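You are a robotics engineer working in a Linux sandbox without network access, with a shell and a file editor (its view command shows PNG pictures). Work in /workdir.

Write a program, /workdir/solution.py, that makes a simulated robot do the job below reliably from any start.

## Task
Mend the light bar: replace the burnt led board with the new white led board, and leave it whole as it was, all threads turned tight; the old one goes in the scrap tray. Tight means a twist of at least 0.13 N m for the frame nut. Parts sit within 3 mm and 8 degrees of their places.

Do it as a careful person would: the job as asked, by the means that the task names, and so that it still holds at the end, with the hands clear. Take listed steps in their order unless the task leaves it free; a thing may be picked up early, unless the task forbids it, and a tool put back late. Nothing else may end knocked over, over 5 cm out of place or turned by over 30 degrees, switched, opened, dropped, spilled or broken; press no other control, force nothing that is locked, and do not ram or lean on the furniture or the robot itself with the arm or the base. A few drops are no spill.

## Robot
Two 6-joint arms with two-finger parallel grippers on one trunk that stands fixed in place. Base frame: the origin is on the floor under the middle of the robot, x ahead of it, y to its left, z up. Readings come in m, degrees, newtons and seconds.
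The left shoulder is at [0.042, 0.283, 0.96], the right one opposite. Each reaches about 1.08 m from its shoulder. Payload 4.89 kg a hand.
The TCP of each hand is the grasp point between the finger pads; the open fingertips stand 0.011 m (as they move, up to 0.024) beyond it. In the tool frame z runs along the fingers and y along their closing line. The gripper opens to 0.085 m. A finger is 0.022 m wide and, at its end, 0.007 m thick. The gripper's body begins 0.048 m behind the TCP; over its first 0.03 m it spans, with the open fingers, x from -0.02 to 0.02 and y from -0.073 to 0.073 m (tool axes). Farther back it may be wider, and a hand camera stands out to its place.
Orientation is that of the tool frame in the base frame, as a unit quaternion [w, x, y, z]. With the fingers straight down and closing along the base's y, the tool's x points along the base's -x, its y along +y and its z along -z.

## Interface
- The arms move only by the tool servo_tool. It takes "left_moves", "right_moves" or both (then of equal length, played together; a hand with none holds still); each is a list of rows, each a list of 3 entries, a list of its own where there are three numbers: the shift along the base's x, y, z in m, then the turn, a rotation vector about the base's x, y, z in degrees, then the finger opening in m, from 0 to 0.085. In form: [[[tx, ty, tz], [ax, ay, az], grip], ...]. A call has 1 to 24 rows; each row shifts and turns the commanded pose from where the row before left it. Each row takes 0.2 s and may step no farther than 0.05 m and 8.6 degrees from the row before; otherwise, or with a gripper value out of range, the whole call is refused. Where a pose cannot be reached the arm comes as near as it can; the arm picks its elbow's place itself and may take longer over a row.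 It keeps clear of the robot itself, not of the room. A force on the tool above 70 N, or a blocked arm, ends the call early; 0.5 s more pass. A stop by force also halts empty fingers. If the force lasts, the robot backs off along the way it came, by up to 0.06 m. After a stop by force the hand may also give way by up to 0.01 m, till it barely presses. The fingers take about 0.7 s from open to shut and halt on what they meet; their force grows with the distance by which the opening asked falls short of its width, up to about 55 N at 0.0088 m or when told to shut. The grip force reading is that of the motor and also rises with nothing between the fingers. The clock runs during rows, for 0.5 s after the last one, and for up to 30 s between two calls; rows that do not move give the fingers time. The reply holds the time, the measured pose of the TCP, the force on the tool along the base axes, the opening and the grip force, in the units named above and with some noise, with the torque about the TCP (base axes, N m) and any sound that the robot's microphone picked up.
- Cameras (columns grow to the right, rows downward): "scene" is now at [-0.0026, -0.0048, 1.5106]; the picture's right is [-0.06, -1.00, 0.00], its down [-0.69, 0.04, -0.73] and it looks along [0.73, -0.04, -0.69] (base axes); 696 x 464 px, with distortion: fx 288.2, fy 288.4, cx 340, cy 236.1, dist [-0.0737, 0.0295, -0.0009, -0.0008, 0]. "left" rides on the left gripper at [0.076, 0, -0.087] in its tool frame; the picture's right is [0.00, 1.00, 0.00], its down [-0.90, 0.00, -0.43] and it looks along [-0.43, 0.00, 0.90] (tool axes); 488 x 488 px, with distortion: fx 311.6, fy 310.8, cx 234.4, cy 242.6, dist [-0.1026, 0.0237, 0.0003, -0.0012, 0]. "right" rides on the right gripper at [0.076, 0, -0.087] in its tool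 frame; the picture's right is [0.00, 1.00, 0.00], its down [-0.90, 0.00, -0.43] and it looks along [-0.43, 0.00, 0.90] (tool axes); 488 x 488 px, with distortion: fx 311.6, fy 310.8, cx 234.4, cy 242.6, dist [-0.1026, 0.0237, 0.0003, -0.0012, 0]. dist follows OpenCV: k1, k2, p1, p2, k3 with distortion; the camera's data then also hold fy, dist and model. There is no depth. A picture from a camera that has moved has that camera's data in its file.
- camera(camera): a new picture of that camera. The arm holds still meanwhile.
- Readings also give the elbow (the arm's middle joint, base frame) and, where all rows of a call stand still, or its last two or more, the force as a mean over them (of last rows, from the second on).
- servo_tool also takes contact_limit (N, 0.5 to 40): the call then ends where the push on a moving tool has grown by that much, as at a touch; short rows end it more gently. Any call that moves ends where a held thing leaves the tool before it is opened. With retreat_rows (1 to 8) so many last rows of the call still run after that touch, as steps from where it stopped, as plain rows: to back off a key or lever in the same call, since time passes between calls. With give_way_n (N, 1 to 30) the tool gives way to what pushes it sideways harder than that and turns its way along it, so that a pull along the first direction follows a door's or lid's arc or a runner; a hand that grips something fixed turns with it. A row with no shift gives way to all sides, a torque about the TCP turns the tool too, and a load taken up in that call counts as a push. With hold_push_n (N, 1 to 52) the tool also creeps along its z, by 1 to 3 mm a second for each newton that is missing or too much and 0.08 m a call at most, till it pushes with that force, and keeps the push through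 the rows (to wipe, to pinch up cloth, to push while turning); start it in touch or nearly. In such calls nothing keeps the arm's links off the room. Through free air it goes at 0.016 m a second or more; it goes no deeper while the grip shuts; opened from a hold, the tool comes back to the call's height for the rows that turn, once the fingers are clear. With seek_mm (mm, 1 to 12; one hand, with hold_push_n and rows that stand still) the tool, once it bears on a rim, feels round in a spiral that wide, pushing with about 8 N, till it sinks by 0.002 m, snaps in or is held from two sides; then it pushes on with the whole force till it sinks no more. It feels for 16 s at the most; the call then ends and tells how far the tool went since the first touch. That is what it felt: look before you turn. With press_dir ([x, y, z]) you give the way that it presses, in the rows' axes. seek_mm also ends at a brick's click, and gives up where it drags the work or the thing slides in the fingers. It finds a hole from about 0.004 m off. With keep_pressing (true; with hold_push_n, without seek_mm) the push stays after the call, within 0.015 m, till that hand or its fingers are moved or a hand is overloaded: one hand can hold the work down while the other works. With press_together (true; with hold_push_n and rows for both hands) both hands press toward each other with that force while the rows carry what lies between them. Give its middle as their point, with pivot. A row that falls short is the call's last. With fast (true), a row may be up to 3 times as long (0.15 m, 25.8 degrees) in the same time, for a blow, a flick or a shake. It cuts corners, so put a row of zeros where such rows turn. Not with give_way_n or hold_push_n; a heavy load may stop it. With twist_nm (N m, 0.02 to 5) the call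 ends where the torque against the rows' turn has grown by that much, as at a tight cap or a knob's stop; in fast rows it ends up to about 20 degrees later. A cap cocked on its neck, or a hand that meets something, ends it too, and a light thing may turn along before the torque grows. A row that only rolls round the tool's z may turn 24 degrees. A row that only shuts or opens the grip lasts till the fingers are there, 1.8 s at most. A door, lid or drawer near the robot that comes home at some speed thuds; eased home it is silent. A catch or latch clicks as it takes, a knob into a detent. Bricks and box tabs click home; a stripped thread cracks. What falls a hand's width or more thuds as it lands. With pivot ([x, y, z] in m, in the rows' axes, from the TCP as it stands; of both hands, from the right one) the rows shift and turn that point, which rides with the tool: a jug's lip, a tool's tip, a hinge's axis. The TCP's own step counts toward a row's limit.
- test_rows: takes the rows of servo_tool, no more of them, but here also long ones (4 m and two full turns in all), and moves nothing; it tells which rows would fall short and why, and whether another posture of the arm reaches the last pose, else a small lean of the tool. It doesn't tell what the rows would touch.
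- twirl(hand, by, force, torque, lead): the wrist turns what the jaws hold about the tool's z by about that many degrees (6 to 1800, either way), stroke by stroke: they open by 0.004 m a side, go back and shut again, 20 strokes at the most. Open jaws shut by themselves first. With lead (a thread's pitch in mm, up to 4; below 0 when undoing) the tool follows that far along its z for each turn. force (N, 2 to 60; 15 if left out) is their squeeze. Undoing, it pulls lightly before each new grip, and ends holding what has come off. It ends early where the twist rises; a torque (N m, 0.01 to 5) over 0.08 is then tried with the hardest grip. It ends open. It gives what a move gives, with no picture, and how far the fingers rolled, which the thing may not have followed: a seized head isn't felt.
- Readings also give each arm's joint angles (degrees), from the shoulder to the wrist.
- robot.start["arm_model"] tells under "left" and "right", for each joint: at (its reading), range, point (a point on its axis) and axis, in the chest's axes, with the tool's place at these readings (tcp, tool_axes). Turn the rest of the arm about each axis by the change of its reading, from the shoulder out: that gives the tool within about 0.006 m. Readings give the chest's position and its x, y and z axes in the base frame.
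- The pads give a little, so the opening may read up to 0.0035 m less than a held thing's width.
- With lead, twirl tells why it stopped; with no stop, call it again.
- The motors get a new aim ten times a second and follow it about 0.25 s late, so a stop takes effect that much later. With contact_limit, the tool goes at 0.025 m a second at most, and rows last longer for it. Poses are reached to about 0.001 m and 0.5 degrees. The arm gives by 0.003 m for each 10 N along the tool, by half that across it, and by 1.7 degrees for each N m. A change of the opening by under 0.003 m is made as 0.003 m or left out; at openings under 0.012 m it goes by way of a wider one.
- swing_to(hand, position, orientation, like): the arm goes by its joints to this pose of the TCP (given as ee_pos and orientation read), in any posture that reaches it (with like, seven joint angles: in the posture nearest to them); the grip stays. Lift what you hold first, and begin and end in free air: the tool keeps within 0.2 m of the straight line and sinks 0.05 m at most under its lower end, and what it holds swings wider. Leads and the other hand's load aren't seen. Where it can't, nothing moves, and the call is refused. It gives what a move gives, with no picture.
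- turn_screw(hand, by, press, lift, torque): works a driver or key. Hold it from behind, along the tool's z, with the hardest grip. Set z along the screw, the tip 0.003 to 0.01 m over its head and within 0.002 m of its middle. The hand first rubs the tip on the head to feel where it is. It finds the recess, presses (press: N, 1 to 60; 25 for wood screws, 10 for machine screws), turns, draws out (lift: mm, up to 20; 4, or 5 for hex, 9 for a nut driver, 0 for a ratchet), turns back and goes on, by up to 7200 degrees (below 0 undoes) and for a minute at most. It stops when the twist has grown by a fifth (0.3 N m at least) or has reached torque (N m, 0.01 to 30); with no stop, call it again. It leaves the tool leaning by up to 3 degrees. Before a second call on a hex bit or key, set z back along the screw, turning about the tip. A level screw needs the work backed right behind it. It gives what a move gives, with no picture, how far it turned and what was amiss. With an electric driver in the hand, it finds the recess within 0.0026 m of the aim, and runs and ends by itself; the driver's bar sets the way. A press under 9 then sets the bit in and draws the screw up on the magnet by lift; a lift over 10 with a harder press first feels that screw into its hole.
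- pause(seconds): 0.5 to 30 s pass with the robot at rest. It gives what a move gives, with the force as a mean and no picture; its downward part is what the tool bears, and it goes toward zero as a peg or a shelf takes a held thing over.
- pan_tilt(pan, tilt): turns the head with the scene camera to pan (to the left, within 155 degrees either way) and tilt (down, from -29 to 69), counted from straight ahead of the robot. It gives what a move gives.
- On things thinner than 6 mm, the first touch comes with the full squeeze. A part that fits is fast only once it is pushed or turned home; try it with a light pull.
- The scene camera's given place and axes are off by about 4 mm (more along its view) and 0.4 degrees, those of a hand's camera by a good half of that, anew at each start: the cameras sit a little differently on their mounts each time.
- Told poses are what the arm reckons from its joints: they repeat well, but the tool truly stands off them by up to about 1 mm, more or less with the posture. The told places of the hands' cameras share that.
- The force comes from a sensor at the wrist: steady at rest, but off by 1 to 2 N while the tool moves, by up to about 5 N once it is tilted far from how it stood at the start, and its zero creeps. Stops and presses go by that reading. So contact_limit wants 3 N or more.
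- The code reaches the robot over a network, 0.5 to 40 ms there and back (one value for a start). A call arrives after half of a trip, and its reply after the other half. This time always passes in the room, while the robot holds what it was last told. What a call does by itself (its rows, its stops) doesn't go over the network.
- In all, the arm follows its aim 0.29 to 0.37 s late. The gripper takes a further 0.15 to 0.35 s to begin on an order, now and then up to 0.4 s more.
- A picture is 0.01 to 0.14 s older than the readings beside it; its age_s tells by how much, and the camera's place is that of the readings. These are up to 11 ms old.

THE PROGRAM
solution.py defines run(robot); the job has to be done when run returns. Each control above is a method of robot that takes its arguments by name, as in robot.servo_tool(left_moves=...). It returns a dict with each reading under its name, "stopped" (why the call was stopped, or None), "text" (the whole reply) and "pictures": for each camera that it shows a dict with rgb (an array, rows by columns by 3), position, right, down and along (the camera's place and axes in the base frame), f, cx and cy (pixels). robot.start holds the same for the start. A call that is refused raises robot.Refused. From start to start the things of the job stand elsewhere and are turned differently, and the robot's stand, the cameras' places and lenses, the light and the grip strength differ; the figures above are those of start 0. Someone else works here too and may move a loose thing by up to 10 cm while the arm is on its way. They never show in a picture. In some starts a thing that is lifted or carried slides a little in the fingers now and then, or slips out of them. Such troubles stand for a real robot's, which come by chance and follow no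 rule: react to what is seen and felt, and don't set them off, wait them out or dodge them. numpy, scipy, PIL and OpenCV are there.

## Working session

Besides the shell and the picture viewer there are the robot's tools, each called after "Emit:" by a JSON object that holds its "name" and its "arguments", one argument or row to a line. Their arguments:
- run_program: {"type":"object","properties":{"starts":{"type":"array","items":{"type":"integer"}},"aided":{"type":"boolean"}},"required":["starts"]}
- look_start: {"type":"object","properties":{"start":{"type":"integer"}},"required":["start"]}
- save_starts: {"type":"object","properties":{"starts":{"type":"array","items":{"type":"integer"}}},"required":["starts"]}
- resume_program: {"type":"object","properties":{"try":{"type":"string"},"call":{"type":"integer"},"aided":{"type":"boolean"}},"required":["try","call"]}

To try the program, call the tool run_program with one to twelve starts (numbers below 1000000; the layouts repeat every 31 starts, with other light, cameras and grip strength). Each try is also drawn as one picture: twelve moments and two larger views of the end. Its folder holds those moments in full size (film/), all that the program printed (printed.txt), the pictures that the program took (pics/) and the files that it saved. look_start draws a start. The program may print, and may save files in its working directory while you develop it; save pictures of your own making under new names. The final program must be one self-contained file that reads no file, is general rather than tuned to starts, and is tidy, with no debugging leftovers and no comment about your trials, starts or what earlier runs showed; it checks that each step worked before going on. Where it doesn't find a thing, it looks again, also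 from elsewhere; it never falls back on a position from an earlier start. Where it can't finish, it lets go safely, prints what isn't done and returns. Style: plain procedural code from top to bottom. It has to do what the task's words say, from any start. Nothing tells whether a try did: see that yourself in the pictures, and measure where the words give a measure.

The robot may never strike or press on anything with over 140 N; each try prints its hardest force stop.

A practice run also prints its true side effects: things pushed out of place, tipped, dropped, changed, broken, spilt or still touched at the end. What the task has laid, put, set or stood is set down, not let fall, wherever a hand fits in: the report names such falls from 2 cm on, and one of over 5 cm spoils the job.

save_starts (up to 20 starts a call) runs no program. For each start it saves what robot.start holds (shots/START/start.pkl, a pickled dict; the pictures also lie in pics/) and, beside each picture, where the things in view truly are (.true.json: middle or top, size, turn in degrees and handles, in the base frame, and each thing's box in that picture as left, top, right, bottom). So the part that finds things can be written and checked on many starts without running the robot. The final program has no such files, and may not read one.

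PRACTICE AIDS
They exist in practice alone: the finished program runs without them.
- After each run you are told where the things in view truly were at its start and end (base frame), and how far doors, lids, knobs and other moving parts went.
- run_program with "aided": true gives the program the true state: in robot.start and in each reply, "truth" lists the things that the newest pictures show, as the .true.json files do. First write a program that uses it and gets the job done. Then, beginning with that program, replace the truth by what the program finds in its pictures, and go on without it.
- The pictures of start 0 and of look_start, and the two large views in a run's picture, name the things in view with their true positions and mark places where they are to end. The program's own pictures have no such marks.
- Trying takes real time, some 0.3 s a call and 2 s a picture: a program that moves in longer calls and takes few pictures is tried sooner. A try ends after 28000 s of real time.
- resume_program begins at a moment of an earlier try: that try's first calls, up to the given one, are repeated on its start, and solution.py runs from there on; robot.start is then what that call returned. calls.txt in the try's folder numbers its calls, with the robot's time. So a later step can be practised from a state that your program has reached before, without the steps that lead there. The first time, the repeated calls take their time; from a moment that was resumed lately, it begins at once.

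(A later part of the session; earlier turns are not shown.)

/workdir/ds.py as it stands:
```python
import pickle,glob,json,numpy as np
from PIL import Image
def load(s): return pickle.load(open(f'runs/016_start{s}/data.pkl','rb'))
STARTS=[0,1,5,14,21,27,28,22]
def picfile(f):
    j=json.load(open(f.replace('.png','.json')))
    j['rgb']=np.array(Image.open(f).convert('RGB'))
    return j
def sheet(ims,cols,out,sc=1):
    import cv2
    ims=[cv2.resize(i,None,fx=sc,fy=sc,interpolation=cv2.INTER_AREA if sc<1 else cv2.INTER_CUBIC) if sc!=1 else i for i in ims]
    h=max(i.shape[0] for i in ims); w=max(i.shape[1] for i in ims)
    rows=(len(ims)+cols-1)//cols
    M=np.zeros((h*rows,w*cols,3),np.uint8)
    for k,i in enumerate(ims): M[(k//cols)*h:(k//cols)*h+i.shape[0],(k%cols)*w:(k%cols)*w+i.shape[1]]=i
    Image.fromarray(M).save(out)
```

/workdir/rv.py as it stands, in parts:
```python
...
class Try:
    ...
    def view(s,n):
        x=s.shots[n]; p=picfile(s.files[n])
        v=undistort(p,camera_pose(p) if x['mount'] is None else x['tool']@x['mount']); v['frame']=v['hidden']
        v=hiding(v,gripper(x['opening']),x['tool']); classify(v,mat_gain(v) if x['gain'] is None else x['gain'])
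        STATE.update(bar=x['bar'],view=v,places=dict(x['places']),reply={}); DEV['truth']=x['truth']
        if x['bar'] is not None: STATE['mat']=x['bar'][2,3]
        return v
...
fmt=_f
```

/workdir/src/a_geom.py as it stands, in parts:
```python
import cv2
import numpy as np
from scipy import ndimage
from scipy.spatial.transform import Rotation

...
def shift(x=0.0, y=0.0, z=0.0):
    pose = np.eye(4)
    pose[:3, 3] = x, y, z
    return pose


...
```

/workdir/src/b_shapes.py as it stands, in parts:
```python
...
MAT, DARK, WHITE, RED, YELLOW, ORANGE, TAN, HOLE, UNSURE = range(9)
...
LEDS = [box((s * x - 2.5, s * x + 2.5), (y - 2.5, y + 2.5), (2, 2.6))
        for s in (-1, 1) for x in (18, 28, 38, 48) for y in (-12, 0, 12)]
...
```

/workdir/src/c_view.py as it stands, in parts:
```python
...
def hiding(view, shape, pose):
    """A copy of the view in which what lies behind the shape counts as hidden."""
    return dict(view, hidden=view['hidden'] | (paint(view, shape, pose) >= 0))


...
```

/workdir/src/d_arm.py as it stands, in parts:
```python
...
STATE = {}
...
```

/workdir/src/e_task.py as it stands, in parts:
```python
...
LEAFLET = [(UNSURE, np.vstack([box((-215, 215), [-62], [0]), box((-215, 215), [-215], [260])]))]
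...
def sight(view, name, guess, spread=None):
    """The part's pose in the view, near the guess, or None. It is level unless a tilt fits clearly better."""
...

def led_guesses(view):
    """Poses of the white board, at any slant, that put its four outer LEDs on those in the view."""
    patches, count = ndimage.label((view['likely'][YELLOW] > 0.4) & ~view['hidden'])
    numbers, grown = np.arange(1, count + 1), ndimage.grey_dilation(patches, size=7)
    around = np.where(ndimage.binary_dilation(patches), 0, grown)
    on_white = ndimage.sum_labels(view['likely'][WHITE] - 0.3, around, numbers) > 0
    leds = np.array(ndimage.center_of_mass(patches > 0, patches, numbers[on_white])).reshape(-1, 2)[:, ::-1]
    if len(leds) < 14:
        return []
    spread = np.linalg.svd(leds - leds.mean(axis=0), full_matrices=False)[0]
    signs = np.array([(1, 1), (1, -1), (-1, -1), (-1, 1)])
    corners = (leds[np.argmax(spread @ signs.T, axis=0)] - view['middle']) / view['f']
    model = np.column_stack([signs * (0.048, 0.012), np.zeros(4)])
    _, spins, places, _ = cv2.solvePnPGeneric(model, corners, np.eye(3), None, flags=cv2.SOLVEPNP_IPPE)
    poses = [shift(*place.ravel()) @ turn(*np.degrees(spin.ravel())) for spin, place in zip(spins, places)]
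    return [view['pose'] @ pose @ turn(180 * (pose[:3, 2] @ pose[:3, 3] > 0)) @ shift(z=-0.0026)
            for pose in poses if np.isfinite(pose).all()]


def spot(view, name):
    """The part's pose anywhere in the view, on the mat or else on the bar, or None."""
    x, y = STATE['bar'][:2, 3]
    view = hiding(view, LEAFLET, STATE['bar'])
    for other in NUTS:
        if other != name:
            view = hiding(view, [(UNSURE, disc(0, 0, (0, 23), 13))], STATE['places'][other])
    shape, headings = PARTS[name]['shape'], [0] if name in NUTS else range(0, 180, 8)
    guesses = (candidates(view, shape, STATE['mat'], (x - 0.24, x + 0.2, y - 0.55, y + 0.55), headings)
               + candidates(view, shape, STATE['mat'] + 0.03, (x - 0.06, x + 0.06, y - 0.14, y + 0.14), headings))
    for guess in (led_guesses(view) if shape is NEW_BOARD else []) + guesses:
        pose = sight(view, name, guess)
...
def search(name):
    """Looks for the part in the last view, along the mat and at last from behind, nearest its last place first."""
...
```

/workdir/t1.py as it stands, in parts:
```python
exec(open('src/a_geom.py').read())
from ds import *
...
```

```bash
cd /workdir; cat rv.py; cat t21.py; cat t17.py; cat exp_drop.py; ls runs | tail -30
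```

```text
"""Replays views of a try offline: from rv import *; S=Try('runs/017_start1'); v=S.view(n)"""
import glob,os,re,pickle,json
from ds import sheet,picfile
for f in sorted(glob.glob('/workdir/src/[a-y]_*.py')): exec(open(f).read())
_src=open('/workdir/src/z_dev.py').read(); exec(_src[:_src.index('class Counter')])
np.set_printoptions(precision=2,suppress=True,linewidth=170)
def dev(*a): print(' '.join(_f(x) for x in a))
class Try:
    def __init__(s,d):
        s.d=d; s.shots=pickle.load(open(d+'/shots.pkl','rb'))
        fs=[f for f in sorted(glob.glob(d+'/pics/*.png'),key=lambda f:int(os.path.basename(f).split('_')[0])) if not os.path.basename(f).startswith('000') and 'scene' not in f]
        s.files=dict(zip(sorted(s.shots),fs))
    def view(s,n):
        x=s.shots[n]; p=picfile(s.files[n])
        v=undistort(p,camera_pose(p) if x['mount'] is None else x['tool']@x['mount']); v['frame']=v['hidden']
        v=hiding(v,gripper(x['opening']),x['tool']); classify(v,mat_gain(v) if x['gain'] is None else x['gain'])
        STATE.update(bar=x['bar'],view=v,places=dict(x['places']),reply={}); DEV['truth']=x['truth']
        if x['bar'] is not None: STATE['mat']=x['bar'][2,3]
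        return v
def overlay(v,shape,T,reach=3,sc=2,crop=True):
    im=(255*(v['rgb']/255)**.7).astype(np.uint8); im=cv2.resize(im,None,fx=sc,fy=sc,interpolation=cv2.INTER_CUBIC)
    P,n,m=edge_points(v,shape,T); uv=pixels(v,carry(T,P))
    if len(P)==0: return im
    o,c=find_edges(v,uv,n,m,reach)
    for p,nn,oo,cc in zip(uv,n,o,c):
        q=tuple(np.round((p+.5)*sc-.5).astype(int)); col=(0,255,0) if cc>.3 and abs(oo)<1.3 else (255,0,255) if cc>.3 else (0,0,255)
        cv2.circle(im,q,1,col,-1)
    if crop:
        a=np.maximum((uv.min(0)-15)*sc,0).astype(int); b=((uv.max(0)+15)*sc).astype(int); im=im[a[1]:b[1],a[0]:b[0]]
    return im
PAL=np.array([(90,140,255),(0,0,0),(255,255,255),(255,0,0),(255,255,0),(255,128,0),(170,140,90)],np.float32)
def classes(v):
    L=v['likely'][:7]; return (np.einsum('kij,kc->ijc',L,PAL)+(1-L.sum(0))[...,None]*[0,200,0]).clip(0,255).astype(np.uint8)
fmt=_f
from rv import *
ims=[]
for run in ('runs/027_start74','runs/026_start12'):
    S=Try(run); v=S.view(46)
    v=hiding(v,LEAFLET,STATE['bar'])
    patches, count = ndimage.label((v['likely'][YELLOW] > 0.4) & ~v['hidden'])
    print(count,[fmt(g) for g in led_guesses(v)])
    im=classes(v); im[v['hidden']]//=2
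    ims+=[cv2.resize(im[150:300,140:330],None,fx=4,fy=4,interpolation=0),cv2.resize(v['rgb'][150:300,140:330].astype(np.uint8),None,fx=4,fy=4,interpolation=0)]
sheet(ims,2,'o.png',1)
from rv import *
s=pickle.load(open('shots/12/start.pkl','rb'))
class R: start=s
begin(R)
for h in HANDS: print(h,np.array(posture(h,tool(h))),s[h+'_joint angles'],np.array(posture(h,tool(h)@turn(z=posture(h,tool(h))[1]))))
STATE.update(bar=shift(.87,.09,.76)@turn(z=90),mat=.76,reply={}); STATE['places'].update({n:seat(n) for n in NUTS})
DEV['truth']=[{'name': 'white led board', 'centre': [0.904, -0.063, 0.803], 'yaw': -111.0, 'tilt': 56}]
ims=[]
for f in ('runs/012_start12/pics/007_right.png','runs/012_start43/pics/007_right.png','runs/012_start12/pics/002_right.png'):
    p=picfile(f); v=undistort(p,camera_pose(p)); classify(v,mat_gain(v))
    v=hiding(v,LEAFLET,STATE['bar'])
    G=led_guesses(v); print(f,[fmt(g) for g in G])
    for g in G:
        q=sight(v,'white board',g)
        if q is not None: ims.append(overlay(v,NEW_BOARD,q,sc=4)); board=q; break
    else: ims.append(classes(v))
sheet(ims,3,'o.png',1)

def drop_test(name):
    rng = np.random.default_rng(int(abs(STATE['robot'].start['left_ee_pos'][0]) * 1e4))
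    for k in range(4):
        hand = reach_for(name, seat(name))
        if not lift(hand, name): continue
        place = STATE['bar'] @ shift(rng.uniform(0.03, 0.12), [0.07, 0.048, 0.04][k]) if k < 3 else seat(name) @ shift(rng.uniform(-.004, .012), rng.uniform(0.004, .012))
        bring(hand, facing(hand, place))
        a = ARMS[hand]['aim']
        move(hand, shift(*a[:3, 3]) @ turn(*rng.normal(0, 6, 2)) @ shift(*-a[:3, 3]) @ a)
        servo(hand, [ARMS[hand]['aim'].copy()] * 2, [0.026, 0.014])
        dev('NOTE dropped', k)
        release(hand)
        lay_aside(name)
        dev('NOTE recovered', k, dev_truth(name, STATE['places'][name]))
STEPS[:] = [(unscrew, 'left nut'), (drop_test, 'left nut')]
023_start81
023_start83
023_start87
023_start88
024_start12
025_start12
026_start12
026_start13
026_start18
026_start20
026_start22
026_start23
026_start24
026_start27
026_start29
026_start30
026_start5
026_start6
027_start104
027_start108
027_start31
027_start32
027_start33
027_start34
027_start39
027_start44
027_start45
027_start56
027_start59
027_start74
```

```bash
cd /workdir && cat > t22.py <<'EOF'
from rv import *
import sys
def leds_of(view):
    rgb = view['rgb']
    yellow = np.log(rgb[...,1]/rgb[...,2])
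    return yellow
ims=[]
for run in ('runs/027_start74','runs/026_start12'):
    S=Try(run); print(sorted(S.shots)[:30])
    v=S.view(46)
    v=hiding(v,LEAFLET,STATE['bar'])
    y=leds_of(v)
    a=(np.clip((y+.1)/.6,0,1)*255).astype(np.uint8)
    b=((v['likely'][YELLOW]+v['likely'][TAN])>0.4)*255
    c=((1-v['likely'][WHITE])>0.5)*255
    for im in (np.dstack([a]*3),np.dstack([b]*3).astype(np.uint8),v['rgb'].astype(np.uint8)):
        im=im.copy(); im[v['hidden']]//=2
        ims.append(cv2.resize(im[150:300,140:330],None,fx=3,fy=3,interpolation=0))
sheet(ims,3,'o.png',1)
EOF
python3 t22.py
```

```text
[6, 10, 14, 17, 21, 25, 28, 32, 35, 39, 42, 46, 50, 53]
[6, 10, 14, 17, 21, 25, 28, 32, 35, 39, 42, 46, 51, 57, 60, 63, 70, 74, 116, 119, 126, 129, 132, 174, 177, 184, 187, 190, 196, 199]
```

View /workdir/o.png

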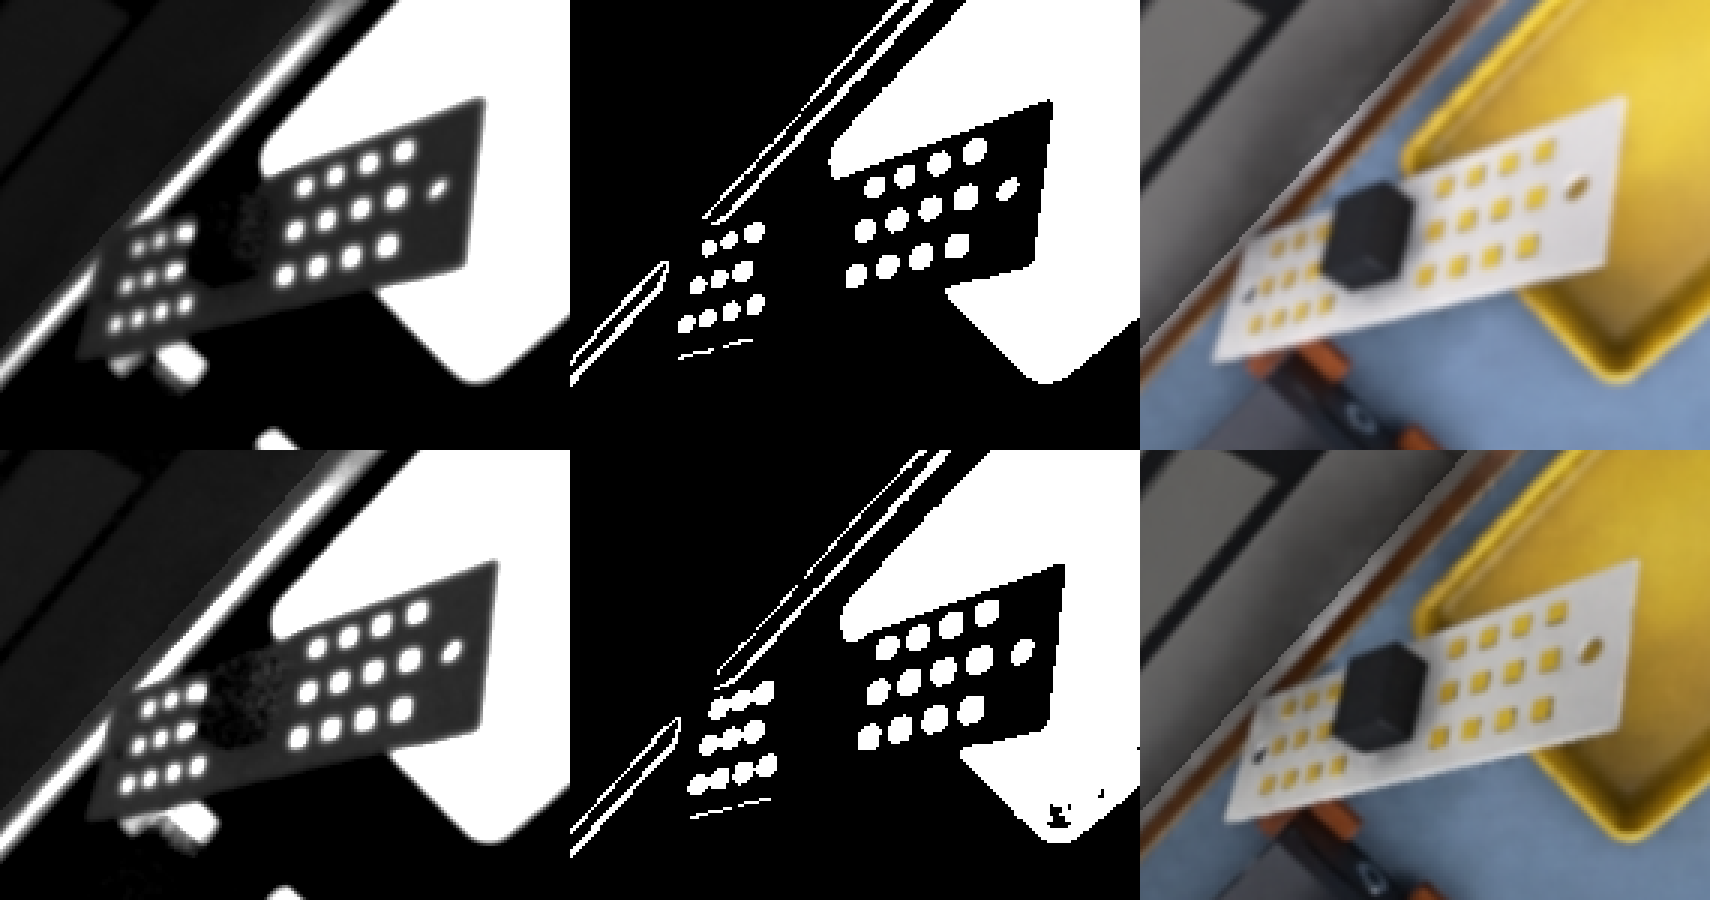

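```bash
cd /workdir && python3 - <<'EOF'
p='src/e_task.py'; s=open(p).read()
old=s[s.index("    patches, count = ndimage.label((view['likely'][YELLOW] > 0.4)"):s.index("    spread = np.linalg.svd(leds")]
new='''    yellowness = np.log((view['rgb'][..., 1] + 20) / (view['rgb'][..., 2] + 20))
    peaks = ndimage.gaussian_filter(yellowness, 0.5) - ndimage.gaussian_filter(yellowness, 2.5) > 0.08
    plates = ndimage.label(ndimage.binary_fill_holes(ndimage.binary_closing(view['likely'][WHITE] > 0.4, iterations=2)))[0]
    patches, count = ndimage.label(peaks & ~view['hidden'])
    leds = np.array(ndimage.center_of_mass(peaks, patches, range(1, count + 1))).reshape(-1, 2)
    owners = ndimage.map_coordinates(ndimage.minimum_filter(plates, 3), leds.T, order=0)
    votes = np.bincount(owners, minlength=2)[1:]
    if votes.max() < 14:
        return []
    leds = leds[owners == np.argmax(votes) + 1, ::-1]
'''
s=s.replace(old,new); open(p,'w').write(s)
EOF
cat > t23.py <<'EOF'
from rv import *
def dev(*a): pass
import rv; rv.dev=dev
ims=[]
for run in ('runs/027_start74','runs/026_start12','runs/025_start12','runs/024_start12'):
    S=Try(run)
    for n in [n for n in sorted(S.shots) if 20<n<58]:
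        v=S.view(n)
        v=hiding(v,LEAFLET,STATE['bar'])
        G=led_guesses(v)
        if G: print(run,n,[fmt(g) for g in G],[fmt(q) if q is not None else None for q in [sight(v,'white board',g) for g in G]])
        else: print(run,n,'-')
EOF
python3 t23.py; python3 t17.py
```

```text
runs/027_start74 21 -
runs/027_start74 25 -
runs/027_start74 28 -
runs/027_start74 32 -
runs/027_start74 35 -
runs/027_start74 39 -
runs/027_start74 42 -
runs/027_start74 46 ['[0.8971 -0.1011 0.9107 h44.5 t77.4]', '[0.8981 -0.0978 0.9439 h74.5 t73.5]'] [None, None]
runs/027_start74 50 -
runs/027_start74 53 -
runs/026_start12 21 -
runs/026_start12 25 -
runs/026_start12 28 -
runs/026_start12 32 -
runs/026_start12 35 -
runs/026_start12 39 -
runs/026_start12 42 -
runs/026_start12 46 -
runs/026_start12 51 ['[0.8967 -0.0624 0.7977 h-111.7 t55.4]', '[0.8950 -0.0725 0.8052 h-171.6 t56.9]'] ['[0.8973 -0.0629 0.7987 h-111.2 t56.2]', None]
runs/026_start12 57 ['[0.8973 -0.0631 0.8659 h-111.4 t56.0]', '[0.8944 -0.0766 0.8754 h-171.3 t56.0]'] ['[0.8971 -0.0628 0.8657 h-111.3 t56.2]', None]
runs/025_start12 21 -
runs/025_start12 25 -
runs/025_start12 28 -
runs/025_start12 32 -
runs/025_start12 35 -
runs/025_start12 39 -
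runs/025_start12 42 -
runs/025_start12 46 ['[0.8947 -0.0524 0.7737 h69.5 t60.7]', '[0.8957 -0.0672 0.7950 h54.9 t63.2]'] ['[0.8970 -0.0600 0.7912 h68.1 t54.0]', None]
runs/025_start12 51 ['[0.8971 -0.0634 0.7991 h-111.2 t56.0]', '[0.8954 -0.0744 0.8073 h-174.5 t58.3]'] ['[0.8969 -0.0629 0.7988 h-111.3 t56.4]', None]
runs/025_start12 57 ['[0.8972 -0.0633 0.8659 h-111.3 t55.6]', '[0.8942 -0.0780 0.8763 h-175.2 t59.2]'] ['[0.8970 -0.0630 0.8654 h-111.3 t56.2]', None]
runs/024_start12 21 -
runs/024_start12 25 -
runs/024_start12 28 -
runs/024_start12 32 -
runs/024_start12 35 -
runs/024_start12 39 -
runs/024_start12 42 -
runs/024_start12 46 -
left [97.51 -4.39] [-4.5, 4.2, 0.0, 97.5, 101.7, 90.0, -4.4] [97.51  0.  ]
right [103.54  -6.24] [6.3, -2.5, 0.0, 103.5, 100.9, 89.9, 6.3] [103.54  -0.  ]
runs/012_start12/pics/007_right.png []
runs/012_start43/pics/007_right.png []
runs/012_start12/pics/002_right.png []
```

```bash
cd /workdir && cat > t22.py <<'EOF'
from rv import *
ims=[]
for run in ('runs/027_start74','runs/026_start12','runs/024_start12'):
    S=Try(run)
    view=S.view(46)
    view=hiding(view,LEAFLET,STATE['bar'])
    yellowness = np.log((view['rgb'][..., 1] + 20) / (view['rgb'][..., 2] + 20))
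    peaks = ndimage.gaussian_filter(yellowness, 0.5) - ndimage.gaussian_filter(yellowness, 2.5) > 0.08
    hat = yellowness - ndimage.grey_opening(yellowness, size=11)
    w=view['likely'][WHITE]
    for im in (np.dstack([peaks*255]*3),np.dstack([np.clip(hat*500,0,255)]*3),np.dstack([w*255]*3)):
        im=im.astype(np.uint8); im[view['hidden']]//=2
        ims.append(cv2.resize(im[150:300,140:330],None,fx=3,fy=3,interpolation=0))
sheet(ims,3,'o.png',.75)
EOF
python3 t22.py
```

```text
(no output)
```

View /workdir/o.png

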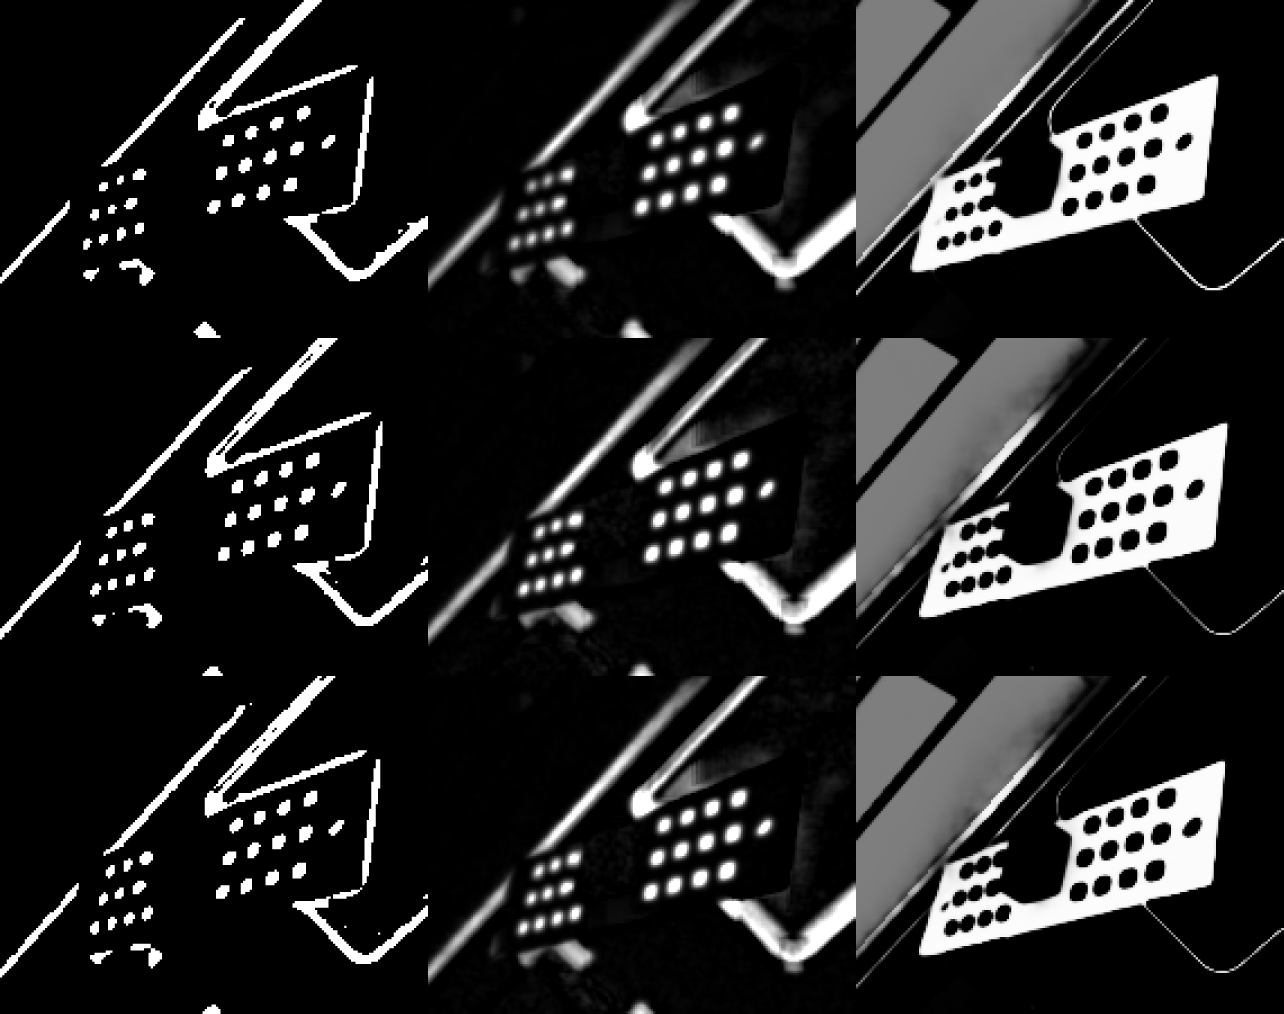

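```bash
cd /workdir && python3 - <<'EOF'
p='src/e_task.py'; s=open(p).read()
old=s[s.index("    yellowness = np.log("):s.index("    spread = np.linalg.svd(leds")]
new='''    yellowness = np.log((view['rgb'][..., 1] + 20) / (view['rgb'][..., 2] + 20))
    peaks = ((yellowness - ndimage.gaussian_filter(yellowness, 2.5) > 0.09)
             & (yellowness - ndimage.grey_opening(yellowness, size=13) > 0.2) & ~view['hidden'])
    patches, count = ndimage.label(peaks)
    numbers = np.arange(1, count + 1)
    around = np.where(ndimage.binary_dilation(peaks), 0, ndimage.grey_dilation(patches, size=9))
    on_white = ndimage.sum_labels(view['likely'][WHITE] - 0.35, around, numbers) > 0
    leds = np.array(ndimage.center_of_mass(peaks, patches, numbers[on_white])).reshape(-1, 2)[:, ::-1]
    dev('leds', len(leds), np.sort(ndimage.mean(view['likely'][WHITE], around, numbers))[::-1][:28])  #D
    if len(leds) < 14:
        return []
'''
s=s.replace(old,new); open(p,'w').write(s)
EOF
python3 t23.py | grep -v ' -$' | grep -v '^leds [0-9] '; python3 t17.py
```

```text
runs/026_start12 46 ['[0.8967 -0.0621 0.7976 h68.6 t55.9]', '[0.8962 -0.0724 0.8048 h48.5 t62.5]'] ['[0.8968 -0.0620 0.7971 h68.6 t56.0]', None]
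runs/026_start12 51 ['[0.9525 -0.1272 0.8891 h159.7 t65.0]', '[0.9698 -0.1304 0.9112 h-86.8 t85.0]'] [None, None]
runs/025_start12 46 ['[0.8930 -0.0733 0.8055 h51.2 t64.9]', '[0.8941 -0.0697 0.8167 h75.1 t49.2]'] [None, '[0.8971 -0.0626 0.7994 h68.6 t56.4]']
runs/025_start12 57 ['[0.9199 -0.1051 0.9164 h173.9 t44.3]', '[0.9396 -0.0984 0.9297 h-96.2 t95.5]'] [None, None]
left [97.51 -4.39] [-4.5, 4.2, 0.0, 97.5, 101.7, 90.0, -4.4] [97.51  0.  ]
right [103.54  -6.24] [6.3, -2.5, 0.0, 103.5, 100.9, 89.9, 6.3] [103.54  -0.  ]
leds 15 [0.99 0.97 0.90 0.88 0.76 0.75 0.66 0.55 0.53 0.50 0.46 0.45 0.44 0.38 0.36 0.34 0.31 0.26 0.26 0.25 0.23 0.23 0.23 0.22 0.18 0.16 0.15 0.15]
runs/012_start12/pics/007_right.png []
leds 16 [0.97 0.95 0.95 0.86 0.78 0.74 0.73 0.69 0.53 0.51 0.47 0.46 0.46 0.44 0.43 0.37 0.35 0.33 0.28 0.27 0.27 0.27 0.25 0.23 0.22 0.16 0.16 0.15]
runs/012_start43/pics/007_right.png []
leds 8 [0.87 0.62 0.61 0.61 0.53 0.47 0.40 0.40 0.32 0.30 0.27 0.16 0.16 0.14 0.13 0.13 0.12 0.11 0.08 0.08 0.07 0.06 0.05 0.03 0.01 0.00 0.00 0.00]
runs/012_start12/pics/002_right.png []
scipy/ndimage/_measurements.py:810: RuntimeWarning: invalid value encountered in divide
  return sum / np.asanyarray(count).astype(np.float64)
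```

```bash
cd /workdir && python3 - <<'EOF'
p='src/e_task.py'; s=open(p).read()
old=s[s.index("def led_guesses"):s.index("    poses = [shift(*place.ravel())")]
new='''def led_guesses(view):
    """Poses of the white board, at any slant, that put its LEDs on the yellow dots in the view."""
    yellowness = np.log((view['rgb'][..., 1] + 20) / (view['rgb'][..., 2] + 20))
    peaks = ndimage.gaussian_filter(yellowness, 0.5) - ndimage.gaussian_filter(yellowness, 2.5) > 0.08
    patches, count = ndimage.label(peaks & ~view['hidden'] & (ndimage.uniform_filter(view['likely'][WHITE], 19) > 0.1))
    if count < 16:
        return []
    dots = np.array(ndimage.center_of_mass(peaks, patches, range(1, count + 1)))[:, ::-1]
    leds, tree, pairs = np.array([led.mean(axis=0) for led in LEDS]) * (1, 1, 0), KDTree(dots), []
    for dot in dots:
        for along, across in permutations(dots[tree.query(dot, 6)[1][1:]] - dot, 2):
            expected = dot + (leds[:, :2] - (0.028, 0)) / (0.01, 0.012) @ [along, across]
            for _ in range(4):
                misses, nearest = tree.query(expected)
                hit = misses < 0.25 * np.linalg.norm(along)
                if len(set(nearest[hit])) < 9:
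                    break
                warp = cv2.findHomography(leds[hit, :2], dots[nearest[hit]])[0]
                if warp is None:
                    break
                expected = cv2.perspectiveTransform(leds[None, :, :2], warp)[0]
            else:
                pairs.append((len(set(nearest[hit])), leds[hit], dots[nearest[hit]]))
    count, leds, dots = max(pairs, key=lambda pair: pair[0], default=(0, None, None))
    dev('leds', count, len(pairs), len(tree.data))  #D
    if count < 16:
        return []
    _, spins, places, _ = cv2.solvePnPGeneric(leds, (dots - view['middle']) / view['f'], np.eye(3), None,
                                              flags=cv2.SOLVEPNP_IPPE)
'''
s=s.replace(old,new); open(p,'w').write(s)
p='src/a_geom.py'; s=open(p).read()
s=s.replace("import cv2\n","from itertools import permutations\n\nimport cv2\n",1).replace("from scipy.spatial.transform","from scipy.spatial import KDTree\nfrom scipy.spatial.transform",1); open(p,'w').write(s)
EOF
time python3 t23.py | grep -v ' -$' | grep -v '^leds [0-9] '; python3 t17.py
```

```text
runs/027_start74 46 ['[0.8976 -0.0629 0.7989 h68.2 t56.1]', '[0.8992 -0.0684 0.8033 h50.6 t64.3]'] ['[0.8977 -0.0627 0.7981 h68.1 t55.6]', None]
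runs/027_start74 53 ['[0.6664 -0.0775 0.6983 h-72.3 t49.2]', '[0.6621 -0.0764 0.7013 h-41.2 t130.0]'] [None, None]
runs/026_start12 46 ['[0.8983 -0.0633 0.8103 h-112.3 t56.5]', '[0.9009 -0.0677 0.8169 h-127.2 t56.7]'] ['[0.8968 -0.0623 0.7981 h-111.4 t56.2]', None]
runs/026_start12 51 ['[0.9050 -0.0667 0.8067 h-158.7 t50.0]', '[0.9079 -0.0683 0.8097 h-118.9 t50.2]'] [None, '[0.9005 -0.0623 0.8002 h-117.0 t53.2]']
runs/026_start12 57 ['[0.9003 -0.0547 0.8610 h68.6 t55.8]', '[0.9039 -0.0653 0.8724 h6.3 t57.7]'] ['[0.9002 -0.0545 0.8607 h68.5 t56.0]', None]
runs/025_start12 46 ['[0.8970 -0.0623 0.7981 h68.5 t56.0]', '[0.8986 -0.0677 0.8024 h48.3 t62.8]'] ['[0.8971 -0.0620 0.7973 h68.4 t56.0]', None]
runs/025_start12 51 ['[0.9006 -0.0619 0.8003 h-119.8 t50.6]', '[0.9029 -0.0660 0.8052 h-161.1 t50.1]'] ['[0.8973 -0.0627 0.7989 h-111.9 t56.5]', None]
runs/025_start12 57 ['[0.9003 -0.0552 0.8610 h68.8 t56.0]', '[0.9038 -0.0667 0.8731 h2.3 t60.5]'] ['[0.9002 -0.0549 0.8607 h68.6 t56.1]', None]
runs/024_start12 46 ['[0.8972 -0.0625 0.7986 h68.5 t56.0]', '[0.8989 -0.0679 0.8029 h48.7 t62.9]'] ['[0.8973 -0.0621 0.7975 h68.4 t55.8]', None]
left [97.51 -4.39] [-4.5, 4.2, 0.0, 97.5, 101.7, 90.0, -4.4] [97.51  0.  ]
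right [103.54  -6.24] [6.3, -2.5, 0.0, 103.5, 100.9, 89.9, 6.3] [103.54  -0.  ]
leds 12 33 70
runs/012_start12/pics/007_right.png []
leds 12 127 78
runs/012_start43/pics/007_right.png []
leds 14 110 57
runs/012_start12/pics/002_right.png []
real	0m11.277s
user	0m11.409s
sys	0m0.284s
```

```bash
cd /workdir && python3 - <<'EOF'
import json,glob,numpy as np
for s in range(31):
    f=glob.glob(f'shots/{s}/pics/*scene*.true.json')
    if not f: print(s,'none'); continue
    T=json.load(open(f[0])); T=T if isinstance(T,list) else T.get('things',T)
    d={t['name']:t for t in T}
    if s==0: print([(k,v.get('centre'),v.get('size')) for k,v in d.items()])
    h=[v for k,v in d.items() if 'housing' in k][0]['centre']
    o=[]
    for key in ('white','tray'):
        t=[v for k,v in d.items() if key in k]
        if t: t=t[0]; o.append(f"{key} along {t['centre'][1]-h[1]:.3f} out {h[0]-t['centre'][0]:.3f} yaw {t['yaw']:.0f} tilt {t['tilt']}")
    print(s,h[:2],' | '.join(o))
EOF
```

```text
[('white led board', [0.717, -0.17, 0.775], [0.134, 0.04, 0.013]), ('opal diffuser', [0.82, 0.09, 0.791], [0.192, 0.05, 0.022]), ('clamp frame', [0.82, 0.09, 0.788], [0.2, 0.056, 0.01]), ('frame nut', [0.82, 0.004, 0.803], [0.021, 0.02, 0.021]), ('lightbar scrap', None, [0.174, 0.079]), ('scrap tray', [0.822, -0.165, 0.773], [0.18, 0.085, 0.026]), ('light bar board', [0.775, 0.09, 0.759], [0.74, 0.2, 0.018])]Traceback (most recent call last):
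  File "<stdin>", line 8, in <module>
IndexError: list index out of range
```

```bash
cd /workdir && python3 - <<'EOF'
import json,glob,numpy as np
for s in range(31):
    f=glob.glob(f'shots/{s}/pics/*scene*.true.json')
    if not f: print(s,'none'); continue
    T=json.load(open(f[0])); T=T if isinstance(T,list) else T.get('things',T)
    d={t['name']:t for t in T}
    h=d['clamp frame']['centre']
    o=[]
    for key in ('white','scrap tray'):
        t=[v for k,v in d.items() if key in k]
        if t: t=t[0]; o.append(f"{key[-5:]} {t['centre'][1]-h[1]:.3f} {h[0]-t['centre'][0]:.3f} y{t['yaw']:.0f} t{t['tilt']}")
    print(s,h[:2],' | '.join(o))
EOF
```

```text
0 [0.82, 0.09] white -0.260 0.103 y-90 t0 |  tray -0.255 -0.002 y-90 t0
1 [0.77, 0.04] white -0.174 0.111 y-71 t4 |  tray -0.255 -0.002 y-90 t0
2 [0.82, 0.04] white -0.260 0.103 y-90 t0 |  tray -0.255 -0.002 y-90 t0
3 [0.92, 0.19] white -0.151 0.138 y90 t0
4 [0.87, 0.09] white -0.155 0.100 y64 t3 |  tray -0.255 -0.002 y-90 t0
5 [0.82, 0.19] white -0.330 0.105 y87 t7 |  tray -0.255 -0.002 y-90 t0
6 [0.87, 0.09] white -0.145 0.021 y-4 t0 |  tray -0.293 0.016 y85 t0
7 [0.87, 0.14] white -0.237 0.102 y91 t0
8 [0.87, -0.01] white -0.200 0.076 y90 t15 |  tray -0.255 -0.002 y-90 t0
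9 [0.82, 0.09] white -0.302 0.091 y87 t0 |  tray -0.255 -0.002 y-90 t0
10 [0.82, 0.04] white -0.173 0.119 y119 t4 |  tray -0.255 -0.002 y-90 t0
11 [0.87, 0.09] white -0.358 0.123 y69 t7 |  tray -0.255 -0.002 y-90 t0
12 [0.87, 0.09] white -0.153 -0.034 y-111 t56
13 [0.92, 0.14] white -0.328 0.094 y88 t7 |  tray -0.125 0.102 y84 t0
14 [0.82, 0.09] white -0.209 0.138 y82 t17 |  tray -0.255 -0.002 y-90 t0
15 [0.87, 0.04] white -0.337 0.103 y-118 t7 |  tray -0.255 -0.002 y-90 t0
16 [0.82, 0.09] white -0.204 0.106 y105 t6 |  tray -0.255 -0.002 y-90 t0
17 [0.82, 0.19] white -0.207 0.094 y104 t6 |  tray -0.255 -0.002 y-90 t0
18 [0.82, 0.14] white -0.151 0.133 y83 t0 |  tray -0.255 -0.002 y-90 t0
19 [0.82, 0.04] white -0.350 0.097 y-104 t7 |  tray -0.255 -0.002 y-90 t0
20 [0.82, 0.04] white -0.226 0.141 y94 t0 |  tray -0.273 0.018 y-91 t0
21 [0.82, 0.04] white -0.272 0.128 y-107 t17 |  tray -0.255 -0.002 y-90 t0
22 [0.77, 0.19] white -0.300 0.136 y89 t17 |  tray -0.255 -0.002 y-90 t0
23 [0.87, 0.09] white -0.206 0.093 y104 t6
24 [0.77, 0.14] white -0.355 0.132 y-89 t7 |  tray -0.235 0.009 y93 t0
25 [0.92, 0.19] white -0.181 0.124 y77 t14 |  tray -0.255 -0.002 y-90 t0
26 [0.92, 0.19] white -0.204 0.110 y88 t6
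27 [0.87, 0.04] white -0.260 0.103 y-90 t0 |  tray -0.226 0.021 y-93 t0
28 [0.82, 0.14] white -0.314 0.113 y-73 t7 |  tray -0.255 -0.002 y-90 t0
29 [0.87, -0.01] white -0.260 0.103 y-90 t0 |  tray -0.255 -0.002 y-90 t0
30 [0.87, -0.01] white -0.260 0.103 y-90 t0 |  tray -0.255 -0.002 y-90 t0
```

```bash
cd /workdir && python3 - <<'EOF'
import glob,re,numpy as np,collections
D=collections.defaultdict(list)
for f in glob.glob('runs/02[367]_*/log.txt'):
    for l in open(f):
        m=re.search(r'#(\d+) \S+ sight ([a-z ]+?) ([\d.]+) ([\d.]+) ([\d.]+) \[.*?t([\d.]+)\] err \[(.*?)\] dyaw (\S+) tilt (\S+)',l)
        if not m: continue
        name=m[2]; sh,ma,shown=map(float,m.group(3,4,5)); e=np.linalg.norm([float(x) for x in m[7].split()])
        if 'nut' in name: continue
        acc=sh>.5 and ma>.5 and shown>.3
        good=e<6 and abs(float(m[8]))<5
        D[name,good,acc].append((sh,ma,shown,e,f.split('/')[1],m[1]))
for k in sorted(D):
    a=np.array([x[:4] for x in D[k]]); print(k,len(a),'share',np.percentile(a[:,0],[0,2,10,50,90,100]).round(2),'match',np.percentile(a[:,1],[0,10,50]).round(2))
    if k[2] and not k[1]: print('    ',[(x[0],x[1],round(x[3]),x[4][4:],x[5]) for x in D[k]][:14])
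EOF
```

```text
('burnt board', True, True) 138 share [0.51 0.73 0.85 0.97 1.   1.  ] match [0.78 0.87 0.92]
('diffuser', np.False_, True) 1 share [0.68 0.68 0.68 0.68 0.68 0.68] match [0.95 0.95 0.95]
     [(0.68, 0.95, 16, 'start5', '245')]
('diffuser', True, True) 280 share [0.88 0.91 0.93 0.96 0.99 1.  ] match [0.87 0.95 0.98]
('frame', np.False_, False) 85 share [0.   0.07 0.14 0.37 0.43 0.45] match [0.   0.46 0.52]
('frame', np.False_, True) 9 share [0.58 0.62 0.76 0.83 0.84 0.84] match [0.71 0.77 0.81]
     [(0.58, 0.83, 162, 'start45', '320'), (0.82, 0.82, 20, 'start45', '329'), (0.83, 0.78, 20, 'start45', '335'), (0.84, 0.85, 20, 'start45', '341'), (0.81, 0.81, 19, 'start45', '347'), (0.83, 0.8, 19, 'start45', '353'), (0.84, 0.71, 20, 'start45', '359'), (0.82, 0.81, 19, 'start45', '365'), (0.84, 0.83, 19, 'start45', '371')]
('frame', True, True) 290 share [0.71 0.74 0.77 0.91 0.99 1.  ] match [0.78 0.85 0.9 ]
('tray', True, True) 102 share [0.71 0.72 0.78 0.85 0.98 1.  ] match [0.64 0.67 0.88]
('white board', np.False_, False) 420 share [0.   0.   0.02 0.04 0.11 0.36] match [0.06 0.34 0.39]
('white board', True, True) 175 share [0.68 0.78 0.85 0.93 0.99 1.  ] match [0.71 0.85 0.94]
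```

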